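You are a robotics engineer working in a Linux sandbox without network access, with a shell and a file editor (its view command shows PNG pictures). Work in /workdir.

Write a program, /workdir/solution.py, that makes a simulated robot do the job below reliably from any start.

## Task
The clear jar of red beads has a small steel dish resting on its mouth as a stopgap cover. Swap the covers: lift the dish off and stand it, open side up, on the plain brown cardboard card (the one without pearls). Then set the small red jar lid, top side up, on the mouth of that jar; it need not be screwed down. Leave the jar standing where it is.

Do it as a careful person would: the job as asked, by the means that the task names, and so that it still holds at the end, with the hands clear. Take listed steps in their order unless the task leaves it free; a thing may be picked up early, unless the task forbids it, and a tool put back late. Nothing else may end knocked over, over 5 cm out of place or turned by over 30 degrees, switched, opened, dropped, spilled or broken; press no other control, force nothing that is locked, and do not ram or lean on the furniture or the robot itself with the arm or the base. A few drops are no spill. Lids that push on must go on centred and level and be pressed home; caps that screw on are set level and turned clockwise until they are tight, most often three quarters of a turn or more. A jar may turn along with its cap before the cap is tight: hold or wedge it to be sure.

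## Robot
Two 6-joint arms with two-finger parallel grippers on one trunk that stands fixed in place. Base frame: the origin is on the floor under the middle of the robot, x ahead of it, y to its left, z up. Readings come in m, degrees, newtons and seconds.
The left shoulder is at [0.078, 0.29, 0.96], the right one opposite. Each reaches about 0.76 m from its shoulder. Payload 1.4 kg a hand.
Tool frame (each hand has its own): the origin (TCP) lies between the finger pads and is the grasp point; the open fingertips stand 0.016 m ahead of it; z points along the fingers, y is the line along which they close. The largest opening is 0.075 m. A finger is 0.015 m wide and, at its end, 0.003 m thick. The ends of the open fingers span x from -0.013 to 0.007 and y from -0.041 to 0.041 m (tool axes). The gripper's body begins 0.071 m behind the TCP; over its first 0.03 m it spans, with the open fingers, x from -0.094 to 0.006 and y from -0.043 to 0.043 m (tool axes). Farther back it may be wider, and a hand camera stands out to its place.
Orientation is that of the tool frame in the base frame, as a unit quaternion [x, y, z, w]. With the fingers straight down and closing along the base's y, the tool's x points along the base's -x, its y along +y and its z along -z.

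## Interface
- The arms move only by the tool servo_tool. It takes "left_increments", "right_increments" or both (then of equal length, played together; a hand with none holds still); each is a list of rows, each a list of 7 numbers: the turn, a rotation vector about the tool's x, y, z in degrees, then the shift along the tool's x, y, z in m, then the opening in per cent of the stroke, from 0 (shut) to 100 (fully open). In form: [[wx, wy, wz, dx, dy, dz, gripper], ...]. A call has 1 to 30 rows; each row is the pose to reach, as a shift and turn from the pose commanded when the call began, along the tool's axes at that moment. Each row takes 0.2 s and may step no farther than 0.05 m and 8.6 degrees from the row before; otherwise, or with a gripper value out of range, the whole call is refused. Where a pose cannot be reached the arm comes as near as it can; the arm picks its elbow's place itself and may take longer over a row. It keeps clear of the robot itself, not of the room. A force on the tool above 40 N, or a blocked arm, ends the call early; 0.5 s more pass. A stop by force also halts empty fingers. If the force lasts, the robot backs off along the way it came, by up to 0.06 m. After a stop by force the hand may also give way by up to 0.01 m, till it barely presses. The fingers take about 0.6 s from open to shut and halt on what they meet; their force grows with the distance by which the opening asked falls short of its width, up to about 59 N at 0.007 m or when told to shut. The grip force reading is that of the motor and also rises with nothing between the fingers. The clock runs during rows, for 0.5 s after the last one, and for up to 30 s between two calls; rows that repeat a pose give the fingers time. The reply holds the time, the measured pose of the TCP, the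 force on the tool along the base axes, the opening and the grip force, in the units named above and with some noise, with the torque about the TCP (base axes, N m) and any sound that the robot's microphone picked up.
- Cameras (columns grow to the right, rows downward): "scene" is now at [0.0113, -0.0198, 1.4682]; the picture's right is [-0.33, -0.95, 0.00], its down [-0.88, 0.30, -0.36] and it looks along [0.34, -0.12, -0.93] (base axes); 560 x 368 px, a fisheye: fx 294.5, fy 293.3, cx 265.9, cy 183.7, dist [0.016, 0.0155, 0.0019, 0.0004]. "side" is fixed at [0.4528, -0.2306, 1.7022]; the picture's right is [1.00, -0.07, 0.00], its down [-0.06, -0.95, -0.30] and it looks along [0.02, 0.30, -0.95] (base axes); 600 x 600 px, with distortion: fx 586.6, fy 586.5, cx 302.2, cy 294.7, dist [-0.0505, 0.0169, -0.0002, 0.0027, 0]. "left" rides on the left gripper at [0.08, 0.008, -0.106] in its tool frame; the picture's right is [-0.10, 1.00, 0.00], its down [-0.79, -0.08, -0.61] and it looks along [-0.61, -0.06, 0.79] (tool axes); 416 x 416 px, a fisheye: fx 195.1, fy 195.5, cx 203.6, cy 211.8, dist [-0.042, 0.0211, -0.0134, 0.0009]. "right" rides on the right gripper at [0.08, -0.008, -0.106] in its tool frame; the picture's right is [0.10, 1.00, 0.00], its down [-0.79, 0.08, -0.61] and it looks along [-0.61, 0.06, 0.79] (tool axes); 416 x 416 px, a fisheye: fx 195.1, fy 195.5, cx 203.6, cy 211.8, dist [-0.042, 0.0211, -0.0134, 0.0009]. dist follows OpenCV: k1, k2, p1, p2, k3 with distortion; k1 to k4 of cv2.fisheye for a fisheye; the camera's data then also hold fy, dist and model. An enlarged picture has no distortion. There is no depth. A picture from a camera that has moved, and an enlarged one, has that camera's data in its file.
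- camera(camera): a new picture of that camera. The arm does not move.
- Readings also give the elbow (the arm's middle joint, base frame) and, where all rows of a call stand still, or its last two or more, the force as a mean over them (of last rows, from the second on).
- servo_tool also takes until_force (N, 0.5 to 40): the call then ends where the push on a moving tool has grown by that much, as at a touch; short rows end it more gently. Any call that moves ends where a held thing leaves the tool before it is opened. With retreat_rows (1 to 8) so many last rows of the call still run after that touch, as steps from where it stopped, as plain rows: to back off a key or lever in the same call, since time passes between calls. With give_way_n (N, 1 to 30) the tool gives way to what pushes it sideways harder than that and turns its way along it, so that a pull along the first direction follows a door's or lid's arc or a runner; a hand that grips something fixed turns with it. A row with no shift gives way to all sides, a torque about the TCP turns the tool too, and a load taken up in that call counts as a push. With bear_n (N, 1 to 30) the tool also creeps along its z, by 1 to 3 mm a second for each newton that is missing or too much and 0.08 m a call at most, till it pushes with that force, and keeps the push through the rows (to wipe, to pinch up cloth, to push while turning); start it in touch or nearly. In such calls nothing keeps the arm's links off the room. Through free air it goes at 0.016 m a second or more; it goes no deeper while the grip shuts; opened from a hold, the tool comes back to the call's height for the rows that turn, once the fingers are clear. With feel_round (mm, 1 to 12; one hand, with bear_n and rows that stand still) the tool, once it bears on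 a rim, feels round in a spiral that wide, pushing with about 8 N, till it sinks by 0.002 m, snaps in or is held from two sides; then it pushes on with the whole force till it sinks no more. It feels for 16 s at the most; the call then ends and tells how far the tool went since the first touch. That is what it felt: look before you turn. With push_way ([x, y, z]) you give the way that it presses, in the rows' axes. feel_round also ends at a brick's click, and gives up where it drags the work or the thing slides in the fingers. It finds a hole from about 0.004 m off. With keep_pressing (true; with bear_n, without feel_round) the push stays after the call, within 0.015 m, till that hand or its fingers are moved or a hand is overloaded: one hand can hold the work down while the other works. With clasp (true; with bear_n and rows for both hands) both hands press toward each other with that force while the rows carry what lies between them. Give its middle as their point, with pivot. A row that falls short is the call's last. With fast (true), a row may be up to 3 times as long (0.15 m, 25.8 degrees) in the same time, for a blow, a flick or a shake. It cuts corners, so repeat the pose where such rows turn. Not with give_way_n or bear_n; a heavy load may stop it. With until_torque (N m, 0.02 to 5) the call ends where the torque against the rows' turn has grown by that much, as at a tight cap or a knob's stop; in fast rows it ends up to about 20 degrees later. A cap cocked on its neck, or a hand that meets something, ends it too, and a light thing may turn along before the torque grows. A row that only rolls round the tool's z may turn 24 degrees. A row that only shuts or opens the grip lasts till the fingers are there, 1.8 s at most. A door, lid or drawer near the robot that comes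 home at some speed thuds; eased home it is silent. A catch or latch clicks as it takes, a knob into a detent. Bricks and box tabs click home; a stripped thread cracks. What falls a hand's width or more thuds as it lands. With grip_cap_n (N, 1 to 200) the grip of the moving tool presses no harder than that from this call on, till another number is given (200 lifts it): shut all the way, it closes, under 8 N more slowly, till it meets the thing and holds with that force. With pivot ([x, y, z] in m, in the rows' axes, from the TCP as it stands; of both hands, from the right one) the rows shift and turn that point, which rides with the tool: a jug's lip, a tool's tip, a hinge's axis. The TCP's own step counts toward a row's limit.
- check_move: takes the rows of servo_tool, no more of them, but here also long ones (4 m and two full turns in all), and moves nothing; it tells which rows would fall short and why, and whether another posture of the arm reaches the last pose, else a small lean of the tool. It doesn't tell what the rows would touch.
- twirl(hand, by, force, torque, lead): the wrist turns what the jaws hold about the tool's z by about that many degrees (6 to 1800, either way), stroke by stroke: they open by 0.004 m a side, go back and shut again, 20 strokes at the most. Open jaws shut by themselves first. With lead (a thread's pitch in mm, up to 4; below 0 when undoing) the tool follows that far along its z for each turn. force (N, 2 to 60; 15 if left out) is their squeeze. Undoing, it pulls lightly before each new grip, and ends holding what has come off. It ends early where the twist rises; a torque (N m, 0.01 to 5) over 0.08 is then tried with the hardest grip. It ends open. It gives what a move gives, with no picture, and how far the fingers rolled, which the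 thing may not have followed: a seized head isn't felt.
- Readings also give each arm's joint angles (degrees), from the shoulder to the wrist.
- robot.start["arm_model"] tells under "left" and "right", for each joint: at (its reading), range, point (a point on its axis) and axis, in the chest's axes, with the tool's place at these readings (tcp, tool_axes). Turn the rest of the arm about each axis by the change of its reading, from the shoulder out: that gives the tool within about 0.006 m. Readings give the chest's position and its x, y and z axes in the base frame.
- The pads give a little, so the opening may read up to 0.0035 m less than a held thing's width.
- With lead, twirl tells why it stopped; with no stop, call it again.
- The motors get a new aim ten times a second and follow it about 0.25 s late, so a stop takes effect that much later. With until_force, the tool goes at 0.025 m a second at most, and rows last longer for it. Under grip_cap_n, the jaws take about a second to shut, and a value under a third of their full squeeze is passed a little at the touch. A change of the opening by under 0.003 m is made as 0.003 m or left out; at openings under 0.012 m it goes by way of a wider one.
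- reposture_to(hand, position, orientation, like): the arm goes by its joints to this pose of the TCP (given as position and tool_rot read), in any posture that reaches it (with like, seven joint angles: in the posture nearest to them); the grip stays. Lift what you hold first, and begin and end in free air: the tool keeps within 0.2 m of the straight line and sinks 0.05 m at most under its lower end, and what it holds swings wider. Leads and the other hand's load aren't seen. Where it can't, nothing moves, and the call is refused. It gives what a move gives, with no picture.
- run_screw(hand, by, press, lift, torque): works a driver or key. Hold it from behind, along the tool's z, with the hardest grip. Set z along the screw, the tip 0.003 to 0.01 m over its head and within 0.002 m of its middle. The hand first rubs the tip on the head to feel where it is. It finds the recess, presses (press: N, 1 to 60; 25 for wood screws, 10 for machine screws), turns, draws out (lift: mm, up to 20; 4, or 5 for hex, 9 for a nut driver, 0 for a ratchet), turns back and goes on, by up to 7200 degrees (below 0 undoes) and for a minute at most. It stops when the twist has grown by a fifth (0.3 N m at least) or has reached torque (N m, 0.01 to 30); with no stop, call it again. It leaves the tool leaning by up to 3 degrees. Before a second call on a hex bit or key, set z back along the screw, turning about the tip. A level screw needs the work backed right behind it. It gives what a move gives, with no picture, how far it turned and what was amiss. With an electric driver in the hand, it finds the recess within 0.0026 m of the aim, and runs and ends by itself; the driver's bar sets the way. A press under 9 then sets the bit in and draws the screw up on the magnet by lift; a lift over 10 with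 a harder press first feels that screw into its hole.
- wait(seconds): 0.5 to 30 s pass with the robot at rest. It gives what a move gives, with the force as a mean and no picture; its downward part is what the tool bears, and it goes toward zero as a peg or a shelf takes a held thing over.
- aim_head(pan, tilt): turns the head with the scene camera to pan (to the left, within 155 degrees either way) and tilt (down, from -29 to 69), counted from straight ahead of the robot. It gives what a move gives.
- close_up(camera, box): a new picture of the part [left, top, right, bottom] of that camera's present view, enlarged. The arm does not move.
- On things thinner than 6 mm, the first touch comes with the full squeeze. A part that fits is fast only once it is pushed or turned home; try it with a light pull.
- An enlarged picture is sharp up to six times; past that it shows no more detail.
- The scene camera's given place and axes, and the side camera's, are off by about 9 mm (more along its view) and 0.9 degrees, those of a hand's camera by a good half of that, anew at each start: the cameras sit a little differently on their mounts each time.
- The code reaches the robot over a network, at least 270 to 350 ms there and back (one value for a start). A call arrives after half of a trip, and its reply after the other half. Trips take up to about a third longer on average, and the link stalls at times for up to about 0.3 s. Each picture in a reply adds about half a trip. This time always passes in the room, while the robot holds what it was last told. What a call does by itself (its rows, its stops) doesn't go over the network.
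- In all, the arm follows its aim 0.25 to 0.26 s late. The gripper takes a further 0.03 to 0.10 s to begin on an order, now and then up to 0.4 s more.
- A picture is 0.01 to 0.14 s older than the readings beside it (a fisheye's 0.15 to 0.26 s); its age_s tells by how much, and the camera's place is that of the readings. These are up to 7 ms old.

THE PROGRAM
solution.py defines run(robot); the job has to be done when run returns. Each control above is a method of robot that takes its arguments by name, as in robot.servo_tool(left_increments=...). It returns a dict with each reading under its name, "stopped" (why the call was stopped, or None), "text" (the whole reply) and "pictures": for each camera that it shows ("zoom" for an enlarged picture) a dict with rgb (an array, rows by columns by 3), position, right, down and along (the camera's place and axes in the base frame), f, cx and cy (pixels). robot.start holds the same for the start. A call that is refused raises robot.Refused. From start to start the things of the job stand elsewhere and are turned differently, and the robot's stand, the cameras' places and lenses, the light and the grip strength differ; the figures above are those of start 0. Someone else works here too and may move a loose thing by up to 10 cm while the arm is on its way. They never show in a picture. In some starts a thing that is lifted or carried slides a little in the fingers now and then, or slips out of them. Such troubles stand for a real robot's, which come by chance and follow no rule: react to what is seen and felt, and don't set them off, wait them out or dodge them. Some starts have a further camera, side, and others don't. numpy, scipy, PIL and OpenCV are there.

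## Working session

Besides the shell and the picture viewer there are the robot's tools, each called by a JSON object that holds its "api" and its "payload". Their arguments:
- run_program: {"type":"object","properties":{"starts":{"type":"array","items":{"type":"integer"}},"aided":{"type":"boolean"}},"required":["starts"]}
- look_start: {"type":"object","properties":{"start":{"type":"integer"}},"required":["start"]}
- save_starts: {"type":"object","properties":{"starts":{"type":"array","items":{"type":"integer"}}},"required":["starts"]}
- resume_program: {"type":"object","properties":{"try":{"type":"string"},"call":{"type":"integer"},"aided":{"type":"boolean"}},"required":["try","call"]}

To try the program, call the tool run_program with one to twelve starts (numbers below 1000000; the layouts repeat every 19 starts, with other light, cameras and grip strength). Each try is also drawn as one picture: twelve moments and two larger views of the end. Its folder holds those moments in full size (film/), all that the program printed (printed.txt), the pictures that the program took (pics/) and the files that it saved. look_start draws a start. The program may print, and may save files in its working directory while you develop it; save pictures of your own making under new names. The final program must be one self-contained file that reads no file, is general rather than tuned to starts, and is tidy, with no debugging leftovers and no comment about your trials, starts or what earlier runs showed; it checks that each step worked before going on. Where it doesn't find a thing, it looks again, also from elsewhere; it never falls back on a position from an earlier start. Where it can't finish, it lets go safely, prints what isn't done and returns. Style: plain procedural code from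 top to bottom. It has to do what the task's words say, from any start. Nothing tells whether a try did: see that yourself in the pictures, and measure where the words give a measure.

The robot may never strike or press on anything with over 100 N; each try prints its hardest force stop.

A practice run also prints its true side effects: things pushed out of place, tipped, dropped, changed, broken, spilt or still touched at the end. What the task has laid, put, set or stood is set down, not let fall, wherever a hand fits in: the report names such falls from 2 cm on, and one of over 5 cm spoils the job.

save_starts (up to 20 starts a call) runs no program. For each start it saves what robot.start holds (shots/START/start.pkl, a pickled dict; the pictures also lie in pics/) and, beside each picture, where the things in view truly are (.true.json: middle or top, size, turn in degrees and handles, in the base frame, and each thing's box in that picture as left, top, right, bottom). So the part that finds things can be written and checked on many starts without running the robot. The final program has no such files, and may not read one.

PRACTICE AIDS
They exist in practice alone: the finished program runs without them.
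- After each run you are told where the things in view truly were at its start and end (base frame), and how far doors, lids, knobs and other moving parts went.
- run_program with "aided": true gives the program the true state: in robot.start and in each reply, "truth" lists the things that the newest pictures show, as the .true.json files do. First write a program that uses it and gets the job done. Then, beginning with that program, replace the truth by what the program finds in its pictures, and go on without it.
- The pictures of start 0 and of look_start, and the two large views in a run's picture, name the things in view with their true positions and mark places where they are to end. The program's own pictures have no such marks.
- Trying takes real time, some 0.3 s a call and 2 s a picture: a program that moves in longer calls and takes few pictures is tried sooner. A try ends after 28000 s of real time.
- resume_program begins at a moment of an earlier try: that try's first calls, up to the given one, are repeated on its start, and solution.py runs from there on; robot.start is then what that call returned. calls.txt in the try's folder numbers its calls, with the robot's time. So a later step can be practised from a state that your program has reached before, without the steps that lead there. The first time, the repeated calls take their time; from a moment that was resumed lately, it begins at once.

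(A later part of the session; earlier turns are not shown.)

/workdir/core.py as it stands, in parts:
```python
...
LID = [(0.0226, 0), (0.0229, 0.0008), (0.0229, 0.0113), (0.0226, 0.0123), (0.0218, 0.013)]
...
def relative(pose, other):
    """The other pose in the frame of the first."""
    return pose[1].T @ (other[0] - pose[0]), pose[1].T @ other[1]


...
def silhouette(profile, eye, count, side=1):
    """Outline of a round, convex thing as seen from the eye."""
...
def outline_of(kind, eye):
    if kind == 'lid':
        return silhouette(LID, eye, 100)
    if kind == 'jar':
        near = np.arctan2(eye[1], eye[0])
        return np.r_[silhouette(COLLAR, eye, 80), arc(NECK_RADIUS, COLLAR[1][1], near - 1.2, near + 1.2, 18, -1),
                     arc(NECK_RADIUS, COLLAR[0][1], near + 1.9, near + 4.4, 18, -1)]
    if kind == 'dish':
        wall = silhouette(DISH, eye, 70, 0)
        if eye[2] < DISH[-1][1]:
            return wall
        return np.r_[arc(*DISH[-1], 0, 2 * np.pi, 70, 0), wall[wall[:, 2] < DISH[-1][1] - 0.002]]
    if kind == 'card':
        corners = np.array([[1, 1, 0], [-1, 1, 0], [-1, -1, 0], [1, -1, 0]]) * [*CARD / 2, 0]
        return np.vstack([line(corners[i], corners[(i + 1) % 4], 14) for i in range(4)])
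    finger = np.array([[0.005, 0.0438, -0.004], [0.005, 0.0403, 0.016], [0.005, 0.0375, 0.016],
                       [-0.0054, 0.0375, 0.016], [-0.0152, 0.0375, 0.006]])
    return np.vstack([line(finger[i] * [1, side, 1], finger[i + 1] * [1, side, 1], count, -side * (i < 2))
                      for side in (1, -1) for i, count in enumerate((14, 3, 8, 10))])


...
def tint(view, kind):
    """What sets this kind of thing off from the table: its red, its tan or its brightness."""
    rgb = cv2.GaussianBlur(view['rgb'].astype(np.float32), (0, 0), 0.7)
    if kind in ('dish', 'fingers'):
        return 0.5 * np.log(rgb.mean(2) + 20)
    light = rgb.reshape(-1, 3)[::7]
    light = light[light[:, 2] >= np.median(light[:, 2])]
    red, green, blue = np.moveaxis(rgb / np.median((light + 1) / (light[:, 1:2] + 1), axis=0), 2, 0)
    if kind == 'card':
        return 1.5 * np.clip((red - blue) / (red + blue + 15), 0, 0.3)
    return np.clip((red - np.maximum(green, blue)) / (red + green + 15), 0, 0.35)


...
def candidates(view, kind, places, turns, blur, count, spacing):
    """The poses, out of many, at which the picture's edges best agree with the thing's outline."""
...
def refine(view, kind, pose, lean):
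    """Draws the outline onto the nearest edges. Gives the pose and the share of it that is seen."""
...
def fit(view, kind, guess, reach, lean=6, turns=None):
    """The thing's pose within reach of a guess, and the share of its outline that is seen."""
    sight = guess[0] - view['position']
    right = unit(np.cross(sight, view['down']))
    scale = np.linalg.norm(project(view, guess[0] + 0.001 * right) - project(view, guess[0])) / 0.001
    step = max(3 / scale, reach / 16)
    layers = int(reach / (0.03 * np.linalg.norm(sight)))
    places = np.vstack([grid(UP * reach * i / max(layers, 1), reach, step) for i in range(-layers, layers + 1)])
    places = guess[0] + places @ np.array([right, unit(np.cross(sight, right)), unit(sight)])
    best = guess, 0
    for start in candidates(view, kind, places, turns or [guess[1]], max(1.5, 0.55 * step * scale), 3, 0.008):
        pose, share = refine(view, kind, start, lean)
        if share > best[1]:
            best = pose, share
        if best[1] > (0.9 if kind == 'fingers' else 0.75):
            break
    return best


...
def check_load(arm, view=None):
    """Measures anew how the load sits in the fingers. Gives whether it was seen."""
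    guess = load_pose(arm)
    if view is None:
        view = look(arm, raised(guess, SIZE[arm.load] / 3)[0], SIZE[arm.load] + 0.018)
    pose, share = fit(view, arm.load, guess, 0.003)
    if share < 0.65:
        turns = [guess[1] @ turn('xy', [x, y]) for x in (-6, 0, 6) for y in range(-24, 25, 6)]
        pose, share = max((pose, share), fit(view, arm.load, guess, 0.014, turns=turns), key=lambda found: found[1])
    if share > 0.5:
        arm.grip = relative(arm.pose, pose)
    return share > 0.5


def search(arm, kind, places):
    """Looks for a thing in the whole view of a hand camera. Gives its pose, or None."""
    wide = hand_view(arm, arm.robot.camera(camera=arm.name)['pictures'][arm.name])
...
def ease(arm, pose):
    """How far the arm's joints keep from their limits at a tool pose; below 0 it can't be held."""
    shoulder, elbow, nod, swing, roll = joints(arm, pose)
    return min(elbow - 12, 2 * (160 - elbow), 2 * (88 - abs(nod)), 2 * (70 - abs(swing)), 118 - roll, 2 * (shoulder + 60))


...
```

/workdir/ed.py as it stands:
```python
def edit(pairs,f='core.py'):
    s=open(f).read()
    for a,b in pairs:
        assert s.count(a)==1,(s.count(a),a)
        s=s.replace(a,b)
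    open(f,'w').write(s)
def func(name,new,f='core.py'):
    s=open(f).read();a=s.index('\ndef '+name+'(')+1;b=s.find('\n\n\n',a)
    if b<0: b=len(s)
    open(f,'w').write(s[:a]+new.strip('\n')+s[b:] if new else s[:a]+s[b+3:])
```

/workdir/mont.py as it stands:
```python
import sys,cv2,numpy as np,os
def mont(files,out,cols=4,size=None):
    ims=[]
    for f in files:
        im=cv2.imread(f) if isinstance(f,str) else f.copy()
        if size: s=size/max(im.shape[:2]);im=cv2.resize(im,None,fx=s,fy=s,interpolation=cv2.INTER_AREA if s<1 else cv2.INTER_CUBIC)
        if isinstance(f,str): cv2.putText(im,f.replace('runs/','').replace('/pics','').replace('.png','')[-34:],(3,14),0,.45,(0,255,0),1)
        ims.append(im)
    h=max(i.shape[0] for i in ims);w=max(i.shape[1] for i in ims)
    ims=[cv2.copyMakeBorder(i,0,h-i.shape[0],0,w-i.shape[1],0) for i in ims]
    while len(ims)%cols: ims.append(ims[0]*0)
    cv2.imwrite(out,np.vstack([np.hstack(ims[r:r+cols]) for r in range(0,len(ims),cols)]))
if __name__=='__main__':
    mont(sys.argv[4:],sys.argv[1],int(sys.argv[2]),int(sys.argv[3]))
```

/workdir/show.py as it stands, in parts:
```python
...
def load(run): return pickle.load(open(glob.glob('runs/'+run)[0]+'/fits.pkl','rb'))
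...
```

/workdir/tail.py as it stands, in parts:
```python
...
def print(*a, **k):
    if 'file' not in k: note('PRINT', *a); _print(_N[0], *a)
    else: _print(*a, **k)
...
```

```bash
cd /workdir && sed -n 58,200p runs/027_start146/notes.txt | cut -c1-150 | grep -v " fit \| hunt " | sed 's/ gap [0-9.]*//'
```

```text
64 PICK lid left [ 608.7 -131.6  760. ] yaw -38 tilt 47 grip [ 8.   0.  16.5] ease -17
65   move travel l at [564.2 -94.  970.1] by [ 342.4 -512.3  -56.6] lead [ -0.7  -2.  -10.1] elb 11
66   move travel l at [ 582.7 -108.9  885.9] by [ 18.5 -14.9 -84.2] lead [-0.4 -2.   1.2] elb 9
68   move steer l at [ 576.5 -133.4  875. ] by [ -6.5 -24.9 -10.6] lead [-1.  -4.1 11.2] elb 13
70   move steer l at [ 582.4 -144.4  846.8] by [  5.8 -11.4 -27.8] lead [-1.9 -3.6  4.5] elb 13
72   move steer l at [ 582.8 -147.6  827.1] by [  0.3  -3.5 -18.9] lead [-1.9 -1.7 -3.1] elb 12
74   move steer l at [ 583.4 -147.2  824.4] by [ 0.6 -0.1 -2.2] lead [-2.2 -0.7 -0.4] elb 11
76   move steer l at [ 578.6 -142.6  807.7] by [ -4.8   4.1 -16.2] lead [ 2.8 -4.3 16.3] elb 14
78   move steer l at [ 579.6 -142.1  811.7] by [0.6 0.1 4.4] lead [ 2.2 -2.6 12.3] elb 16
80   move steer l at [ 583.2 -144.5  825.1] by [ 3.5 -2.7 13.9] lead [ 0.1  0.6 -1.1] elb 15
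82   move steer l at [ 583.3 -144.5  824.5] by [ 0.1 -0.5 -0.1] lead [-0.1  0.8 -0.5] elb 14
84   move steer l at [ 580.7 -142.   814.8] by [-2.7  2.  -9. ] lead [ 2.7 -1.7  9.2] elb 15
86   move steer l at [ 580.8 -141.9  814.9] by [-0.  -0.3  0.6] lead [ 3.  -1.   9.1] elb 15
87 PRINT the hand does not get to the lid
88   move rise l at [ 556.8 -121.1  948.2] by [-24.   20.4 133.9] lead [ 1.1 -1.  11.8] elb 16
89   move travel l at [ 218.3  416.2 1027.1] by [-338.5  537.3   78.9] lead [1.7 3.8 2.9] elb 92
90   move travel r at [ 218.7 -419.9 1030. ] by [ 0.2 -0.2  0.2] lead [ 1.3 -0.1  0. ] elb 91
98 PICK lid right [ 608.7 -131.6  760. ] yaw 17 tilt 47 grip [ 8.   0.  16.5] ease 66
99   move travel r at [ 598.8 -136.6  961.5] by [380.1 283.3 -68.5] lead [ 3.6  3.1 -1.5] elb 61
100   move travel r at [ 604.2 -134.7  894.3] by [  5.4   1.9 -67.2] lead [-1.8  1.2 -7.2] elb 70
102   move steer r at [ 596.  -144.6  868.9] by [ -8.4  -9.4 -24.8] lead [-0.4 -1.8 -4.3] elb 76
104   move steer r at [ 598.4 -148.9  830.2] by [  2.3  -4.  -38.5] lead [-2.6 -2.2 -7.6] elb 81
106   move steer r at [ 594.6 -150.2  806.8] by [ -3.7  -1.2 -23.2] lead [-1.7 -1.9 -7.1] elb 83
108   move steer r at [ 594.9 -149.9  794. ] by [  0.3   0.7 -12.5] lead [-1.9 -1.5 -6.9] elb 83
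110   move steer r at [ 595.3 -149.4  786.8] by [-0.1  0.6 -6.7] lead [-2.1 -1.6 -7.7] elb 83
112   move steer r at [ 595.4 -150.2  780.9] by [-0.1 -0.5 -5.7] lead [-2.2 -0.7 -6.8] elb 83
114   move pick r at [ 595.3 -149.9  780.4] by [ 0.2  0.4 -0.3] lead [-2.1 -1.  -6.3] elb 84
114 PICKED [ 7.5 -0.5 15.3]
115   move rise r at [ 591.  -150.5  819.7] by [-4.3 -0.6 39.3] lead [ 4.3  0.6 10.7] elb 82
116   move rise r at [ 589.4 -151.5  902.8] by [-1.6 -1.  83.1] lead [ 1.6  1.  10.4] elb 76
117   move travel r at [631.1  30.2 917.9] by [ 41.7 181.7  15.1] lead [-0.5 -0.2 -4.7] elb 36
120 OFFSET [-16.2   7.8  47.4] lid tilt [-5.6  1.1] jar [-0.3 -1.8] grip [ 7.1  0.3 15.3]
121   move steer r at [636.1  25.8 909.7] by [ 4.6 -3.8 -7.9] lead [ 1.5 -1.1 -6.7] elb 36
122 OFFSET [-12.5   4.5  39.1] lid tilt [-5.8  0.6] jar [-0.2 -1.8] grip [ 6.4  0.2 16.4]
123   move steer r at [639.1  23.7 897.8] by [  2.4  -1.6 -11.7] lead [ 3.2 -0.9 -4.9] elb 36
124 OFFSET [-12.2   1.3  27. ] lid tilt [-5.3  0.1] jar [-0.1 -1.8] grip [ 6.9  0.  15.7]
125   move steer r at [644.9  26.6 893.2] by [ 5.4  3.1 -4.1] lead [  1.1  -2.  -10.4] elb 36
126 OFFSET [-5.6  1.1 23. ] lid tilt [-6.6 -0.1] jar [-0.2 -1.9] grip [ 6.9  0.  15.6]
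127   move steer r at [645.1  25.7 877.7] by [ -0.   -0.5 -15.2] lead [ 2.7 -0.2 -4. ] elb 35
128 OFFSET [-5.9 -0.4  7.1] lid tilt [-5.4  0.1] jar [-0.3 -2.1] grip [ 6.9  0.  15.7]
129   move steer r at [647.4  27.7 875.1] by [ 2.   2.3 -2.4] lead [ 1.5 -0.5 -4.3] elb 34
130 OFFSET [-3.1 -0.5  4.4] lid tilt [-5.5  0.1] jar [-0.3 -2.3] grip [ 6.9 -0.  15.6]
131   move steer r at [647.5  28.  872.1] by [-0.2  1.  -2.5] lead [ 1.8  0.3 -4.3] elb 34
132 OFFSET [-1.3 -0.3  0.9] lid tilt [-5.5 -0. ] jar [-0.3 -2.1] grip [ 6.9  0.  15.7]
133   move steer r at [648.8  29.5 868.6] by [ 0.9  1.9 -3.1] lead [ 1.6 -0.1 -3.7] elb 33
134 OFFSET [-0.9 -0.5 -2.2] lid tilt [-5.2  0. ] jar [-0.5 -2.3] grip [ 6.9  0.1 15.4]
135   move steer r at [649.2  30.  866.5] by [ 0.2  1.  -1.6] lead [ 1.3  0.  -4.6] elb 33
136 OFFSET [-1.4 -0.3 -4.6] lid tilt [-4.  -0.2] jar [-1.6 -2.6] grip [ 7.   0.  15.3]
137   move steer r at [651.   31.2 865.9] by [ 1.4  1.7 -0.3] lead [ 0.2 -0.4 -7. ] elb 33
138 OFFSET [-1.1 -0.3 -4.6] lid tilt [-5.7 -0.1] jar [-0.4 -2.2] grip [ 6.9  0.1 15.5]
139   move release r at [651.2  31.1 866.9] by [-0.1  0.4  1.3] lead [-0.  -0.3 -8. ] elb 32
140   move rise r at [652.3  31.3 935.5] by [ 1.1  0.2 68.6] lead [-1.1 -0.2 -8.6] elb 17
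141   move release r at [651.6  31.  929.1] by [-0.7 -0.3 -6.4] lead [-0.4  0.1 -2.2] elb 19
142 INSPECT lid True
143   move travel l at [ 219.1  417.5 1028.9] by [0.8 1.3 1.8] lead [0.9 2.5 1.1] elb 91
144   move rise r at [645.   27.2 965. ] by [-7.2 -3.2 36.4] lead [-0.7 -1.2 -5. ] elb 11
145   move travel r at [ 219.6 -419.5 1028.9] by [-425.4 -446.7   63.9] lead [ 0.4 -0.5  1.1] elb 91
145 PRINT Done: the dish stands on the card and the lid sits on the jar.
```

```bash
cd /workdir && sed -n 74,104p runs/027_start165/notes.txt | cut -c1-150 | grep " fit "; cat show.py
```

```text
78 fit 34 sight<pick lid share 0.78 at [ 602.1 -145.1  764.7] moved [ 1.3  0.7 -0.3] tilt [-1.6 -1.4]
80 fit 35 sight<pick lid share 0.84 at [ 600.6 -146.   764.7] moved [-1.5 -0.9 -0. ] tilt [-1.2 -1.3]
85 fit 36 check_load<carry_over lid share 0.87 at [643.4  21.6 904.4] moved [2.8 1.9 0.1] tilt [-6.5 -3.5]
86 fit 37 sight<find_near jar share 0.78 at [659.4  37.8 854. ] moved [-6.9  3.2  6. ] tilt [-0.6  0.3]
87 fit 38 check_load<jar_under_lid lid share 0.89 at [643.5  21.6 904.5] moved [ 0.  -0.2  0.1] tilt [-6.4 -3.7]
87 fit 39 jar_under_lid<jar_under_lid jar share 0.78 at [659.3  37.6 854.1] moved [-0.1 -0.1  0.1] tilt [-0.6  0.2]
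89 fit 40 check_load<jar_under_lid lid share 0.89 at [642.1  28.1 895. ] moved [-2.8 -1.   0.3] tilt [-5.3 -2.3]
89 fit 41 jar_under_lid<jar_under_lid jar share 0.78 at [660.   37.9 853.6] moved [ 0.6  0.3 -0.5] tilt [-0.9  0. ]
91 fit 42 check_load<jar_under_lid lid share 0.56 at [644.5  29.5 887.2] moved [-0.3 -0.2  0.7] tilt [-7.4 -3.3]
91 fit 43 check_load<jar_under_lid lid share 0.67 at [656.6  37.8 880.6] moved [11.8  8.1 -5.9] tilt [2.  1.9]
91 fit 44 jar_under_lid<jar_under_lid jar share 0.79 at [659.8  37.7 854. ] moved [-0.2 -0.2  0.3] tilt [-1.1 -0.2]
93 fit 45 check_load<jar_under_lid lid share 0.58 at [656.6  36.2 851.5] moved [-1.  -0.5 -0.6] tilt [-5.6 -1.9]
93 fit 46 check_load<jar_under_lid lid share 0.62 at [672.2  48.1 852.2] moved [14.7 11.4  0.1] tilt [-6.4 -6.1]
93 fit 47 jar_under_lid<jar_under_lid jar share 0.67 at [653.8  34.  858.2] moved [-6.  -3.7  4.2] tilt [-1.4 -1.4]
import sys,pickle,re,glob,numpy as np,cv2
from core import *
from mont import mont
def load(run): return pickle.load(open(glob.glob('runs/'+run)[0]+'/fits.pkl','rb'))
def draw(e,text,S=1):
    v=e['view'];im=cv2.resize(v['rgb'][:,:,::-1],None,fx=S,fy=S,interpolation=cv2.INTER_CUBIC)
    if e['pose'] is not None:
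        px,_=trace(v,outline_of(e['kind'],(v['position']-e['pose'][0])@e['pose'][1]),*e['pose'])
        for a in px:
            if np.abs(a).max()<3000: cv2.circle(im,tuple(int(x) for x in ((a+.5)*S-.5)*16),18,(0,255,0) if e['share']>.5 else (255,0,255),-1,cv2.LINE_AA,4)
    cv2.putText(im,text,(3,18),0,.6,(255,255,0),2);return im
if __name__=='__main__':
    ims=[]
    for spec in sys.argv[3:]:
        run,sel=spec.split(':');L=load(run)
        for i,e in enumerate(L):
            if (re.fullmatch(r'[\d,-]+',sel) and any(int(r.split('-')[0])<=i<=int(r.split('-')[-1]) for r in sel.split(','))) or re.search(sel,e['who']+' '+e['kind']):
                ims.append(draw(e,'%s #%d %s %.2f'%(run.split('start')[-1],i,e['kind'],e['share'])))
    mont(ims,'pics/m.png',int(sys.argv[1]),int(sys.argv[2]));print(len(ims))
```

```bash
cd /workdir && python show.py 3 480 027_start165:36,38,40,42,43,45
```

```text
6
```

View /workdir/pics/m.png

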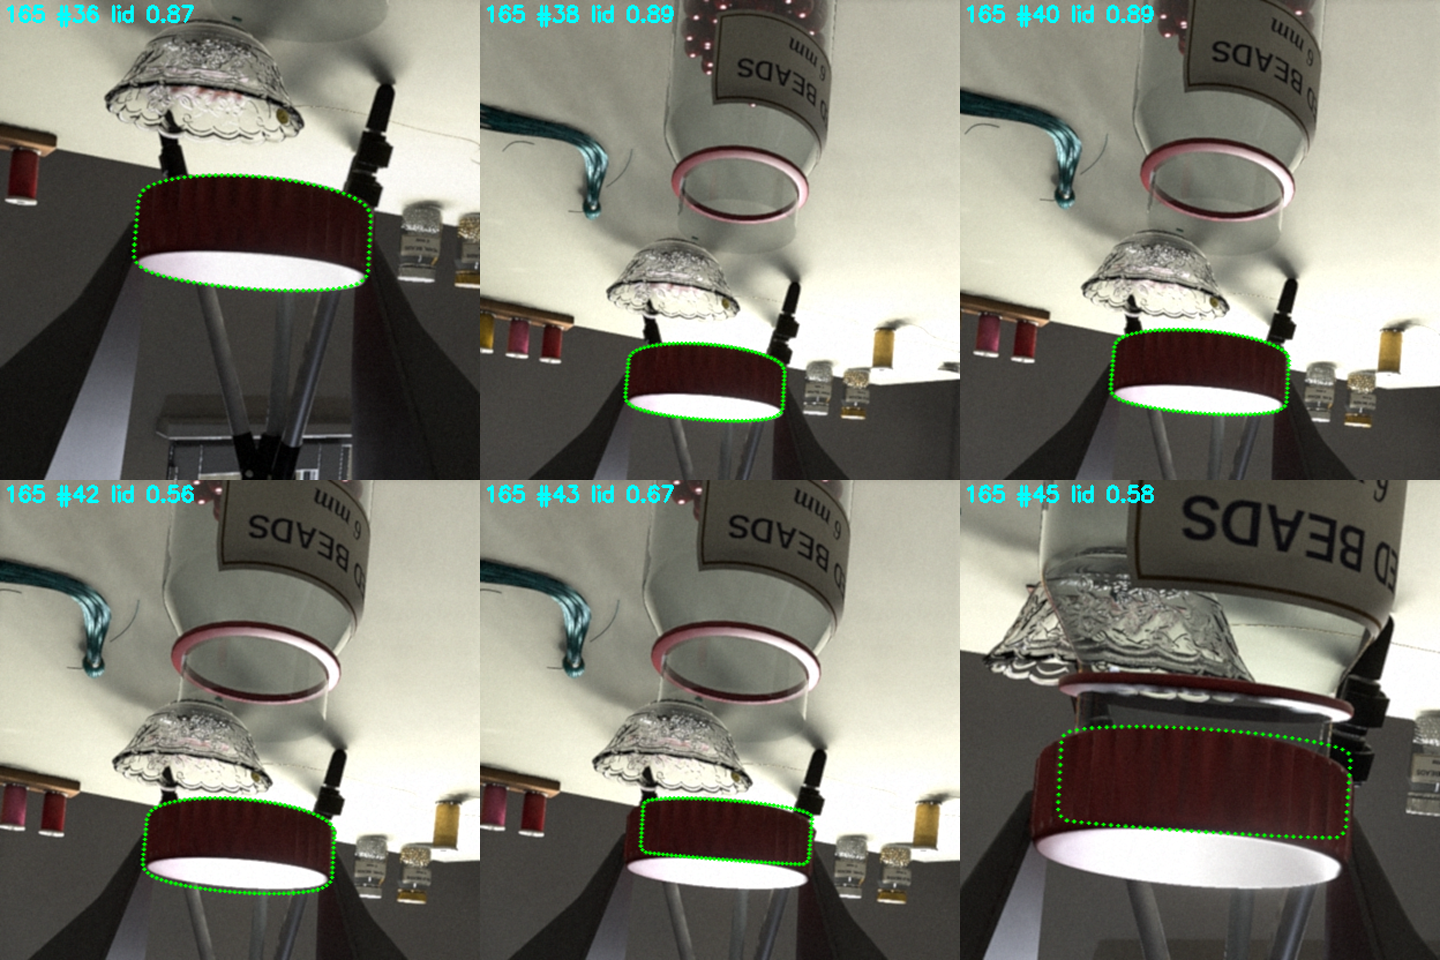

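```bash
cd /workdir && cp core.py core_v5.py && cat > e2.py <<'E'
from ed import *
edit([
("""    if kind == 'lid':
        return silhouette(LID, eye, 100)
""","""    if kind in ('lid', 'glaring lid'):
        return silhouette(LID, eye, 100, int(kind == 'lid'))
"""),
("    if kind in ('dish', 'fingers'):\n","    if kind in ('dish', 'fingers', 'glaring lid'):\n"),
("""    for start in candidates(view, kind, places, turns or [guess[1]], max(1.5, 0.55 * step * scale), 3, 0.008):
        pose, share = refine(view, kind, start, lean)
        if share > best[1]:
            best = pose, share
        if best[1] > (0.9 if kind == 'fingers' else 0.75):
            break
    return best
""","""    for looks in ('lid', 'glaring lid') if kind == 'lid' else (kind,):
        for start in candidates(view, looks, places, turns or [guess[1]], max(1.5, 0.55 * step * scale), 3, 0.008):
            best = max(best, refine(view, looks, start, lean), key=lambda found: found[1])
            if best[1] > (0.9 if kind in ('fingers', 'lid') else 0.75):
                return best
    return best
"""),
])
E
python e2.py && cat > t11.py <<'E'
import pickle,glob,sys,time,numpy as np
from core import *
from multiprocessing import Pool
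np.set_printoptions(precision=1,suppress=True)
def one(f):
    out=[]
    try: L=pickle.load(open(f,'rb'))
    except Exception: return out
    for i,e in enumerate(L):
        if e['kind']!='lid' or e['who']=='wide' or e['share']>0.9: continue
        if '027_start165' in f and i>47: continue
        t=time.time()
        p,s=fit(e['view'],'lid',e['guess'],e['reach'],**e['k'])
        out.append((f[5:-9],i,e['who'],e['share'],s,(p[0]-e['pose'][0])*1e3,(p[0]-e['guess'][0])*1e3,time.time()-t))
    return out
fs=[f for f in sorted(glob.glob('runs/0*/fits.pkl')) if f[5:8] in ('015','016','021','027')]
R=sum(Pool(2).map(one,fs),[])
print(len(R),'mean time',np.mean([r[-1] for r in R]))
for r in R:
    if np.linalg.norm(r[5])>1.5 and r[4]>0.5: print(r[0],r[1],r[2],'%.2f -> %.2f'%r[3:5],r[5],'from guess',r[6])
E
OMP_NUM_THREADS=1 timeout 550 python t11.py
```

```text
821 mean time 0.08700941802523168
015_start1 33 check_load<set_on_jar 0.75 -> 0.89 [-1.4 -0.6  0.5] from guess [-0.9 -0.4 -0.4]
015_start11 45 check_load<lid_and_jar 0.83 -> 0.92 [-1.1 -1.   0.4] from guess [-0.2 -0.2  0.1]
015_start13 56 check_load<lid_and_jar 0.86 -> 0.95 [-2.  -1.3  0.2] from guess [-1.3 -0.5  0.1]
015_start13 58 check_load<lid_and_jar 0.84 -> 0.95 [-1.9 -1.2  0.2] from guess [-1.9 -1.2  0.2]
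015_start5 50 check_load<lid_and_jar 0.78 -> 0.79 [-1.9 -1.4  0.5] from guess [-0.8 -0.8  0.3]
015_start5 52 check_load<lid_and_jar 0.79 -> 0.86 [-1.7 -0.9  0.4] from guess [-2.1 -1.5  0.5]
016_start12 29 hunt<survey 0.47 -> 0.51 [15.5 -0.9 17.5] from guess [17.1  0.1 12.9]
016_start13 32 hunt<search 0.29 -> 0.54 [-18.1  -1.6  36.1] from guess [ -1.3 -10.5  18.3]
016_start13 44 hunt<search 0.41 -> 0.52 [11.8 -1.8  6.3] from guess [13.7 -5.  28.9]
016_start13 58 sight<sight 0.85 -> 0.92 [-3.   2.1  0.8] from guess [-2.7  5.   0.2]
016_start13 66 hunt<search 0.28 -> 0.56 [-21.   -0.4  38.9] from guess [-3.6 -9.  20.4]
016_start13 88 hunt<search 0.39 -> 0.63 [-28.3   9.7  13.9] from guess [-15.4   5.2   3.7]
016_start13 91 hunt<search 0.36 -> 0.55 [ 23.9 -15.2 -21.6] from guess [ 26.6 -13.7 -17. ]
016_start13 113 hunt<search 0.32 -> 0.51 [ 5.8 -8.4 16.6] from guess [ 23.1 -13.1  -1.3]
016_start14 47 inspect<inspect 0.72 -> 0.81 [10.5 12.4 -8.5] from guess [ 13.3  12.8 -15.3]
016_start17 47 inspect<inspect 0.69 -> 0.78 [12.2 10.  -8.7] from guess [ 11.1  12.3 -15.5]
016_start17 69 check_load<jar_under_lid 0.79 -> 0.82 [-1.9 -0.8  0.5] from guess [-1.5 -0.5  0.3]
016_start17 85 check_load<jar_under_lid 0.74 -> 0.78 [-1.7 -0.8  0.5] from guess [-0.9 -0.2  0.1]
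016_start17 91 check_load<jar_under_lid 0.78 -> 0.82 [-1.8 -0.7  0.4] from guess [-0.6 -0.   0.1]
016_start17 107 check_load<jar_under_lid 0.73 -> 0.80 [-2.1 -1.1  0.7] from guess [-1.2 -0.4  0.3]
016_start17 119 check_load<jar_under_lid 0.80 -> 0.82 [-1.6 -0.6  0.3] from guess [-0.   0.5 -0.2]
016_start17 121 check_load<jar_under_lid 0.77 -> 0.82 [-1.5 -0.4  0.2] from guess [-1.4 -0.3  0.2]
016_start17 235 sight<sight 0.76 -> 0.79 [ 0.8  1.6 -2.4] from guess [-7.4 21.3 -3.3]
016_start17 240 sight<sight 0.76 -> 0.90 [-1.8 -3.7  3.3] from guess [ 0.4 -1.1 -0.2]
016_start17 423 sight<sight 0.76 -> 0.93 [-0.9 -1.6  4.1] from guess [ 0.  -3.4  6.9]
016_start17 424 sight<sight 0.80 -> 0.95 [-0.8 -1.2  2.6] from guess [ 2.1 -3.6  4. ]
016_start17 425 sight<sight 0.79 -> 0.93 [-1.  -1.3  2.3] from guess [ 0.5 -2.4  2.6]
016_start17 426 sight<sight 0.78 -> 0.94 [-1.1 -1.8  2.4] from guess [-0.5 -2.7  2.2]
016_start17 503 check_load<jar_under_lid 0.76 -> 0.91 [ 1.4 -1.7 -1. ] from guess [ 0.1 -0.6 -0.5]
016_start17 511 check_load<jar_under_lid 0.84 -> 0.88 [ 0.9 -1.3 -0.8] from guess [ 0.2 -0.5 -0.4]
016_start17 526 sight<sight 0.76 -> 0.89 [ -3.1  -8.3 -11.3] from guess [-11.7  10.8 -11. ]
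021_start116 96 inspect<inspect 0.55 -> 0.67 [ 6.   7.  -9.2] from guess [  2.6   3.4 -33.6]
021_start127 59 check_load<jar_under_lid 0.85 -> 0.88 [-1.7 -0.7  0.1] from guess [-1.4 -0.7  0.1]
021_start127 71 check_load<jar_under_lid 0.87 -> 0.94 [-1.4 -0.6  0.1] from guess [-1.2 -0.4  0.1]
021_start127 77 check_load<jar_under_lid 0.83 -> 0.93 [-1.5 -0.7  0.1] from guess [-1.6 -0.7  0.1]
021_start127 83 check_load<carry_over 0.89 -> 0.92 [-1.5 -0.5  0.1] from guess [-1.5 -0.6 -0.4]
021_start127 85 check_load<jar_under_lid 0.89 -> 0.91 [-1.7 -0.6  0.1] from guess [-1.3 -0.3  0.1]
021_start127 91 check_load<jar_under_lid 0.90 -> 0.92 [-1.6 -0.5  0.1] from guess [-1.4 -0.4  0.1]
021_start127 93 check_load<jar_under_lid 0.86 -> 0.89 [-1.5 -0.5  0.1] from guess [-1.7 -0.5  0.2]
021_start127 95 check_load<jar_under_lid 0.88 -> 0.91 [-1.4 -0.5  0.1] from guess [-1.5 -0.6  0.1]
021_start127 99 check_load<jar_under_lid 0.90 -> 0.97 [-1.6 -0.5  0.1] from guess [-1.5 -0.5  0.1]
021_start127 103 check_load<jar_under_lid 0.90 -> 0.93 [-1.5 -0.5  0.1] from guess [-1.4 -0.4  0.1]
021_start127 109 check_load<jar_under_lid 0.87 -> 0.92 [-1.5 -0.5  0.1] from guess [-1.2 -0.4 -0. ]
021_start127 115 check_load<jar_under_lid 0.90 -> 0.94 [-1.7 -0.6  0.2] from guess [-1.4 -0.3  0.2]
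021_start127 117 check_load<jar_under_lid 0.84 -> 0.88 [-1.7 -0.5  0.2] from guess [-1.9 -0.7  0.2]
021_start127 121 check_load<jar_under_lid 0.87 -> 0.93 [-1.5 -0.5  0.1] from guess [-1.3 -0.4  0.1]
021_start127 123 check_load<jar_under_lid 0.85 -> 0.89 [-1.5 -0.5  0.1] from guess [-1.5 -0.5  0.2]
021_start127 125 check_load<jar_under_lid 0.89 -> 0.96 [-1.5 -0.5  0.1] from guess [-1.3 -0.4  0. ]
021_start127 127 check_load<jar_under_lid 0.89 -> 0.90 [-1.4 -0.5  0.1] from guess [-1.6 -0.5  0.2]
021_start127 129 check_load<jar_under_lid 0.87 -> 0.92 [-1.6 -0.5  0.1] from guess [-1.4 -0.5  0.1]
021_start127 139 check_load<jar_under_lid 0.89 -> 0.92 [-1.7 -0.5  0.1] from guess [-1.9 -0.8  0.2]
021_start127 141 check_load<jar_under_lid 0.90 -> 0.94 [-2.  -0.7  0.2] from guess [-0.9  0.1  0.1]
021_start131 61 hunt<survey 0.81 -> 0.89 [-4.1 -0.7  5.6] from guess [-8.2  0.1 11.8]
021_start131 62 hunt<survey 0.51 -> 0.63 [ 1.6 -0.9 -1.4] from guess [ 4.3 -0.4 -2.5]
021_start131 65 hunt<survey 0.39 -> 0.54 [-33.8  -1.4  -4.1] from guess [-17.3  -1.7   7.8]
027_start165 34 sight<pick 0.78 -> 0.79 [-1.7 -0.8  0.1] from guess [-0.4 -0.1 -0.2]
027_start165 43 check_load<jar_under_lid 0.67 -> 0.88 [-11.8  -8.1   5.8] from guess [ 0.  -0.1 -0. ]
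027_start165 46 check_load<jar_under_lid 0.62 -> 0.82 [-24.6 -18.5   3.9] from guess [-9.9 -7.   3.9]
```

```bash
cd /workdir && cat > e3.py <<'E'
from ed import *
edit([
("""    if share > 0.5:
        arm.grip = relative(arm.pose, pose)
    return share > 0.5
""","""    grip = relative(arm.pose, pose)
    if share < 0.5 or abs(np.linalg.norm(grip[0]) - np.linalg.norm(arm.grip[0])) > 0.009:
        return False
    arm.grip = grip
    return True
"""),
("Gives whether it was seen.","Gives whether it was seen there."),
("""    return min(elbow - 12, 2 * (160 - elbow), 2 * (88 - abs(nod)), 2 * (70 - abs(swing)), 118 - roll, 2 * (shoulder + 60))
""","""    return min(elbow - 12, 118 - roll, 2 * min(160 - elbow, 88 - abs(nod), 70 - abs(swing), shoulder + 60))
"""),
])
E
python e3.py && cat core.py tail.py > solution.py
```

```text
(no output)
```

{"api": "run_program", "payload": {"starts": [165,184,203,133,141,143]}}

```text
start 165: the program ran to its end; ended at 164 s after 110 calls; force stops 0; side effects: none; picture: runs/028_start165/film.png
truly, at the start (base frame, m): steel dish middle [0.654, 0.031, 0.865], turned -100.0 degrees; plain winding card middle [0.52, 0.148, 0.761], turned 132.0 degrees; jar lid middle [0.6, -0.149, 0.766], turned -90.0 degrees; red bead jar middle [0.654, 0.031, 0.804], turned -100.0 degrees
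truly, at the end (base frame, m): steel dish middle [0.524, 0.147, 0.779], turned -124.0 degrees; plain winding card middle [0.52, 0.148, 0.761], turned 132.0 degrees; jar lid middle [0.654, 0.031, 0.848], turned -78.0 degrees; red bead jar middle [0.654, 0.031, 0.804], turned -99.0 degrees
truly, parts that move: lower front lock turns from 0 (shut) to 80 (open) degrees: -0 at the start, -0 to -0 on the way, -0 at the end; upper front lock turns from 0 (shut) to 80 (open) degrees: -0 at the start, -0 to -0 on the way, -0 at the end
110 Done: the dish stands on the card and the lid sits on the jar.

start 184: the program ran to its end; ended at 168 s after 120 calls; force stops 0; side effects: none; picture: runs/028_start184/film.png
truly, at the start (base frame, m): steel dish middle [0.654, 0.031, 0.865], turned -100.0 degrees; plain winding card middle [0.52, 0.148, 0.761], turned 132.0 degrees; jar lid middle [0.6, -0.149, 0.766], turned -90.0 degrees; red bead jar middle [0.654, 0.031, 0.804], turned -100.0 degrees
truly, at the end (base frame, m): steel dish middle [0.52, 0.146, 0.779], turned -125.0 degrees; plain winding card middle [0.52, 0.148, 0.761], turned 132.0 degrees; jar lid middle [0.656, 0.032, 0.848], turned -76.0 degrees; red bead jar middle [0.656, 0.032, 0.804], turned -96.0 degrees
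truly, parts that move: lower front lock turns from 0 (shut) to 80 (open) degrees: -0 at the start, -0 to -0 on the way, -0 at the end; upper front lock turns from 0 (shut) to 80 (open) degrees: -0 at the start, -0 to -0 on the way, -0 at the end
120 Done: the dish stands on the card and the lid sits on the jar.

start 203: the program ran to its end; ended at 157 s after 108 calls; force stops 0; side effects: none; picture: runs/028_start203/film.png
truly, at the start (base frame, m): steel dish middle [0.654, 0.031, 0.865], turned -100.0 degrees; plain winding card middle [0.52, 0.148, 0.761], turned 132.0 degrees; jar lid middle [0.6, -0.149, 0.766], turned -90.0 degrees; red bead jar middle [0.654, 0.031, 0.804], turned -100.0 degrees
truly, at the end (base frame, m): steel dish middle [0.522, 0.148, 0.779], turned -125.0 degrees; plain winding card middle [0.52, 0.148, 0.761], turned 132.0 degrees; jar lid middle [0.653, 0.03, 0.848], turned -78.0 degrees; red bead jar middle [0.653, 0.03, 0.804], turned -100.0 degrees
truly, parts that move: lower front lock turns from 0 (shut) to 80 (open) degrees: -0 at the start, -0 to -0 on the way, -0 at the end; upper front lock turns from 0 (shut) to 80 (open) degrees: -0 at the start, -0 to -0 on the way, -0 at the end
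108 Done: the dish stands on the card and the lid sits on the jar.

start 133: the program ran to its end; ended at 369 s after 223 calls; force stops 0; side effects: none; picture: runs/028_start133/film.png
truly, at the start (base frame, m): steel dish middle [0.576, 0.025, 0.865], turned -131.0 degrees; plain winding card middle [0.428, 0.139, 0.761], turned -42.0 degrees; jar lid middle [0.706, -0.157, 0.766], turned -45.0 degrees; red bead jar middle [0.576, 0.025, 0.804], turned -131.0 degrees; teal floss reel middle [0.414, 0.421, 0.786], turned -45.0 degrees; teal floss middle [0.488, 0.376, 0.761]
truly, at the end (base frame, m): steel dish middle [0.429, 0.14, 0.779], turned -135.0 degrees; plain winding card middle [0.428, 0.139, 0.761], turned -42.0 degrees; jar lid middle [0.706, -0.157, 0.766], turned -45.0 degrees; red bead jar middle [0.576, 0.025, 0.804], turned -131.0 degrees; teal floss reel middle [0.414, 0.421, 0.786], turned -45.0 degrees; winder crank middle [0.337, 0.582, 0.781], turned to 0.0 degrees (shut 0.0, open 360.0); winder spindle middle [0.396, 0.523, 0.784], turned to 0.0 degrees (shut 0.0, open 360.0); teal floss middle [0.488, 0.376, 0.761]; thimble middle [0.449, 0.647, 0.771], turned -45.0 degrees
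truly, parts that move: winder crank turns from 0 (shut) to 360 (open) degrees: 0 at the start, 0 to 0 on the way, 0 at the end; winder spindle turns from 0 (shut) to 360 (open) degrees: 0 at the start, 0 to 0 on the way, 0 at the end; upper front lock turns from 0 (shut) to 80 (open) degrees: -0 at the start, -0 to -0 on the way, -0 at the end; lower front lock turns from 0 (shut) to 80 (open) degrees: -0 at the start, -0 to -0 on the way, -0 at the end; front leg foot section slides from 0 (shut) to 150 (open) mm: -0 at the start, -0 to -0 on the way, -0 at the end; front leg section slides from 0 (shut) to 150 (open) mm: -0 at the start, -0 to -0 on the way, -0 at the end; front tripod leg turns from -1 (shut) to 16 (open) degrees: -0 at the start, -0 to -0 on the way, -0 at the end; front leg brace turns from -2 (shut) to 60 (open) degrees: 0 at the start, 0 to 0 on the way, 0 at the end
84 the hand does not get to the lid
118 the hand does not get to the lid
152 the hand does not get to the lid
186 the hand does not get to the lid
220 the hand does not get to the lid
223 Not done: the dish is on the card, but the lid is not on the jar.

start 141: the program ran to its end; ended at 154 s after 110 calls; force stops 0; side effects: none; picture: runs/028_start141/film.png
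truly, at the start (base frame, m): steel dish middle [0.532, -0.085, 0.865], turned 102.0 degrees; plain winding card middle [0.474, 0.19, 0.761], turned 69.0 degrees; jar lid middle [0.68, -0.185, 0.766], turned -45.0 degrees; red bead jar middle [0.532, -0.085, 0.804], turned 102.0 degrees; teal floss middle [0.382, 0.34, 0.761]; teal floss reel middle [0.307, 0.385, 0.786], turned -45.0 degrees; upper front lock middle [0.643, 0.265, 0.831], turned to -0.0 degrees (shut 0.0, open 80.0); lower front lock middle [0.638, 0.259, 0.805], turned to -0.0 degrees (shut 0.0, open 80.0); front leg section middle [0.658, 0.281, 0.867], slid to -0.0 (shut 0.0, open 0.15); front leg foot section middle [0.654, 0.275, 0.846], slid to -0.0 (shut 0.0, open 0.15); front tripod leg middle [0.67, 0.294, 0.919], turned to -0.0 degrees (shut -1.0, open 16.0); winder spindle middle [0.29, 0.488, 0.784], turned to 0.0 degrees (shut 0.0, open 360.0); front leg brace middle [0.68, 0.303, 0.846], turned to 0.0 degrees (shut -2.0, open 60.0); gold thread reel middle [0.538, 0.431, 0.786], turned -45.0 degrees
truly, at the end (base frame, m): steel dish middle [0.475, 0.19, 0.779], turned 104.0 degrees; plain winding card middle [0.474, 0.19, 0.761], turned 69.0 degrees; jar lid middle [0.532, -0.087, 0.848], turned -30.0 degrees; red bead jar middle [0.532, -0.087, 0.804], turned 104.0 degrees; teal floss reel middle [0.307, 0.385, 0.786], turned -45.0 degrees; winder spindle middle [0.29, 0.488, 0.784], turned to 0.0 degrees (shut 0.0, open 360.0); winder crank middle [0.231, 0.547, 0.781], turned to 0.0 degrees (shut 0.0, open 360.0); teal floss middle [0.382, 0.34, 0.761]; thimble middle [0.343, 0.612, 0.771], turned -45.0 degrees; gold thread reel middle [0.538, 0.431, 0.786], turned -45.0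 degrees; teaspoon middle [0.378, 0.675, 0.767], turned -33.0 degrees; gold thread middle [0.549, 0.428, 0.76]
truly, parts that move: upper front lock turns from 0 (shut) to 80 (open) degrees: -0 at the start, -0 to -0 on the way, -0 at the end; lower front lock turns from 0 (shut) to 80 (open) degrees: -0 at the start, -0 to -0 on the way, -0 at the end; front leg section slides from 0 (shut) to 150 (open) mm: -0 at the start, -0 to -0 on the way, -0 at the end; front leg foot section slides from 0 (shut) to 150 (open) mm: -0 at the start, -0 to -0 on the way, -0 at the end; front tripod leg turns from -1 (shut) to 16 (open) degrees: -0 at the start, -0 to -0 on the way, -0 at the end; winder spindle turns from 0 (shut) to 360 (open) degrees: 0 at the start, 0 to 0 on the way, 0 at the end; front leg brace turns from -2 (shut) to 60 (open) degrees: 0 at the start, 0 to 0 on the way, 0 at the end; winder crank turns from 0 (shut) to 360 (open) degrees: 0 at the start, 0 to 0 on the way, 0 at the end
110 Done: the dish stands on the card and the lid sits on the jar.

start 143: the program ran to its end; ended at 171 s after 112 calls; force stops 0; side effects: none; picture: runs/028_start143/film.png
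truly, at the start (base frame, m): steel dish middle [0.569, 0.119, 0.865], turned -90.0 degrees; plain winding card middle [0.298, 0.321, 0.761], turned -178.0 degrees; jar lid middle [0.646, -0.009, 0.766], turned -45.0 degrees; red bead jar middle [0.569, 0.119, 0.804], turned -90.0 degrees; teal floss middle [0.347, 0.517, 0.761]; teal floss reel middle [0.272, 0.562, 0.786], turned -45.0 degrees
truly, at the end (base frame, m): steel dish middle [0.294, 0.319, 0.779], turned -47.0 degrees; plain winding card middle [0.298, 0.321, 0.761], turned -178.0 degrees; jar lid middle [0.569, 0.119, 0.848], turned -32.0 degrees; red bead jar middle [0.569, 0.119, 0.804], turned -90.0 degrees; teal floss reel middle [0.272, 0.562, 0.786], turned -45.0 degrees; teal floss middle [0.347, 0.517, 0.761]; winder spindle middle [0.255, 0.665, 0.784], turned to 0.0 degrees (shut 0.0, open 360.0); winder crank middle [0.196, 0.724, 0.781], turned to 0.0 degrees (shut 0.0, open 360.0); gold thread reel middle [0.503, 0.608, 0.786], turned -45.0 degrees; front tripod leg middle [0.635, 0.471, 0.919], turned to -0.0 degrees (shut -1.0, open 16.0); front leg section middle [0.623, 0.458, 0.867], slid to -0.0 (shut 0.0, open 0.15); upper front lock middle [0.608, 0.441, 0.831], turned to -0.0 degrees (shut 0.0, open 80.0); front leg foot section middle [0.618, 0.452, 0.846], slid to -0.0 (shut 0.0, open 0.15); gold thread middle [0.514, 0.605, 0.76]; lower front lock middle [0.603, 0.435, 0.805], turned to -0.0 degrees (shut 0.0, open 80.0)
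truly, parts that move: winder spindle turns from 0 (shut) to 360 (open) degrees: 0 at the start, 0 to 0 on the way, 0 at the end; winder crank turns from 0 (shut) to 360 (open) degrees: 0 at the start, 0 to 0 on the way, 0 at the end; front tripod leg turns from -1 (shut) to 16 (open) degrees: -0 at the start, -0 to -0 on the way, -0 at the end; front leg section slides from 0 (shut) to 150 (open) mm: -0 at the start, -0 to -0 on the way, -0 at the end; upper front lock turns from 0 (shut) to 80 (open) degrees: -0 at the start, -0 to -0 on the way, -0 at the end; front leg foot section slides from 0 (shut) to 150 (open) mm: -0 at the start, -0 to -0 on the way, -0 at the end; lower front lock turns from 0 (shut) to 80 (open) degrees: -0 at the start, -0 to -0 on the way, -0 at the end; tilt lock knob turns from 0 (shut) to 120 (open) degrees: 0 at the start, 0 to 0 on the way, 0 at the end
112 Done: the dish stands on the card and the lid sits on the jar.
```

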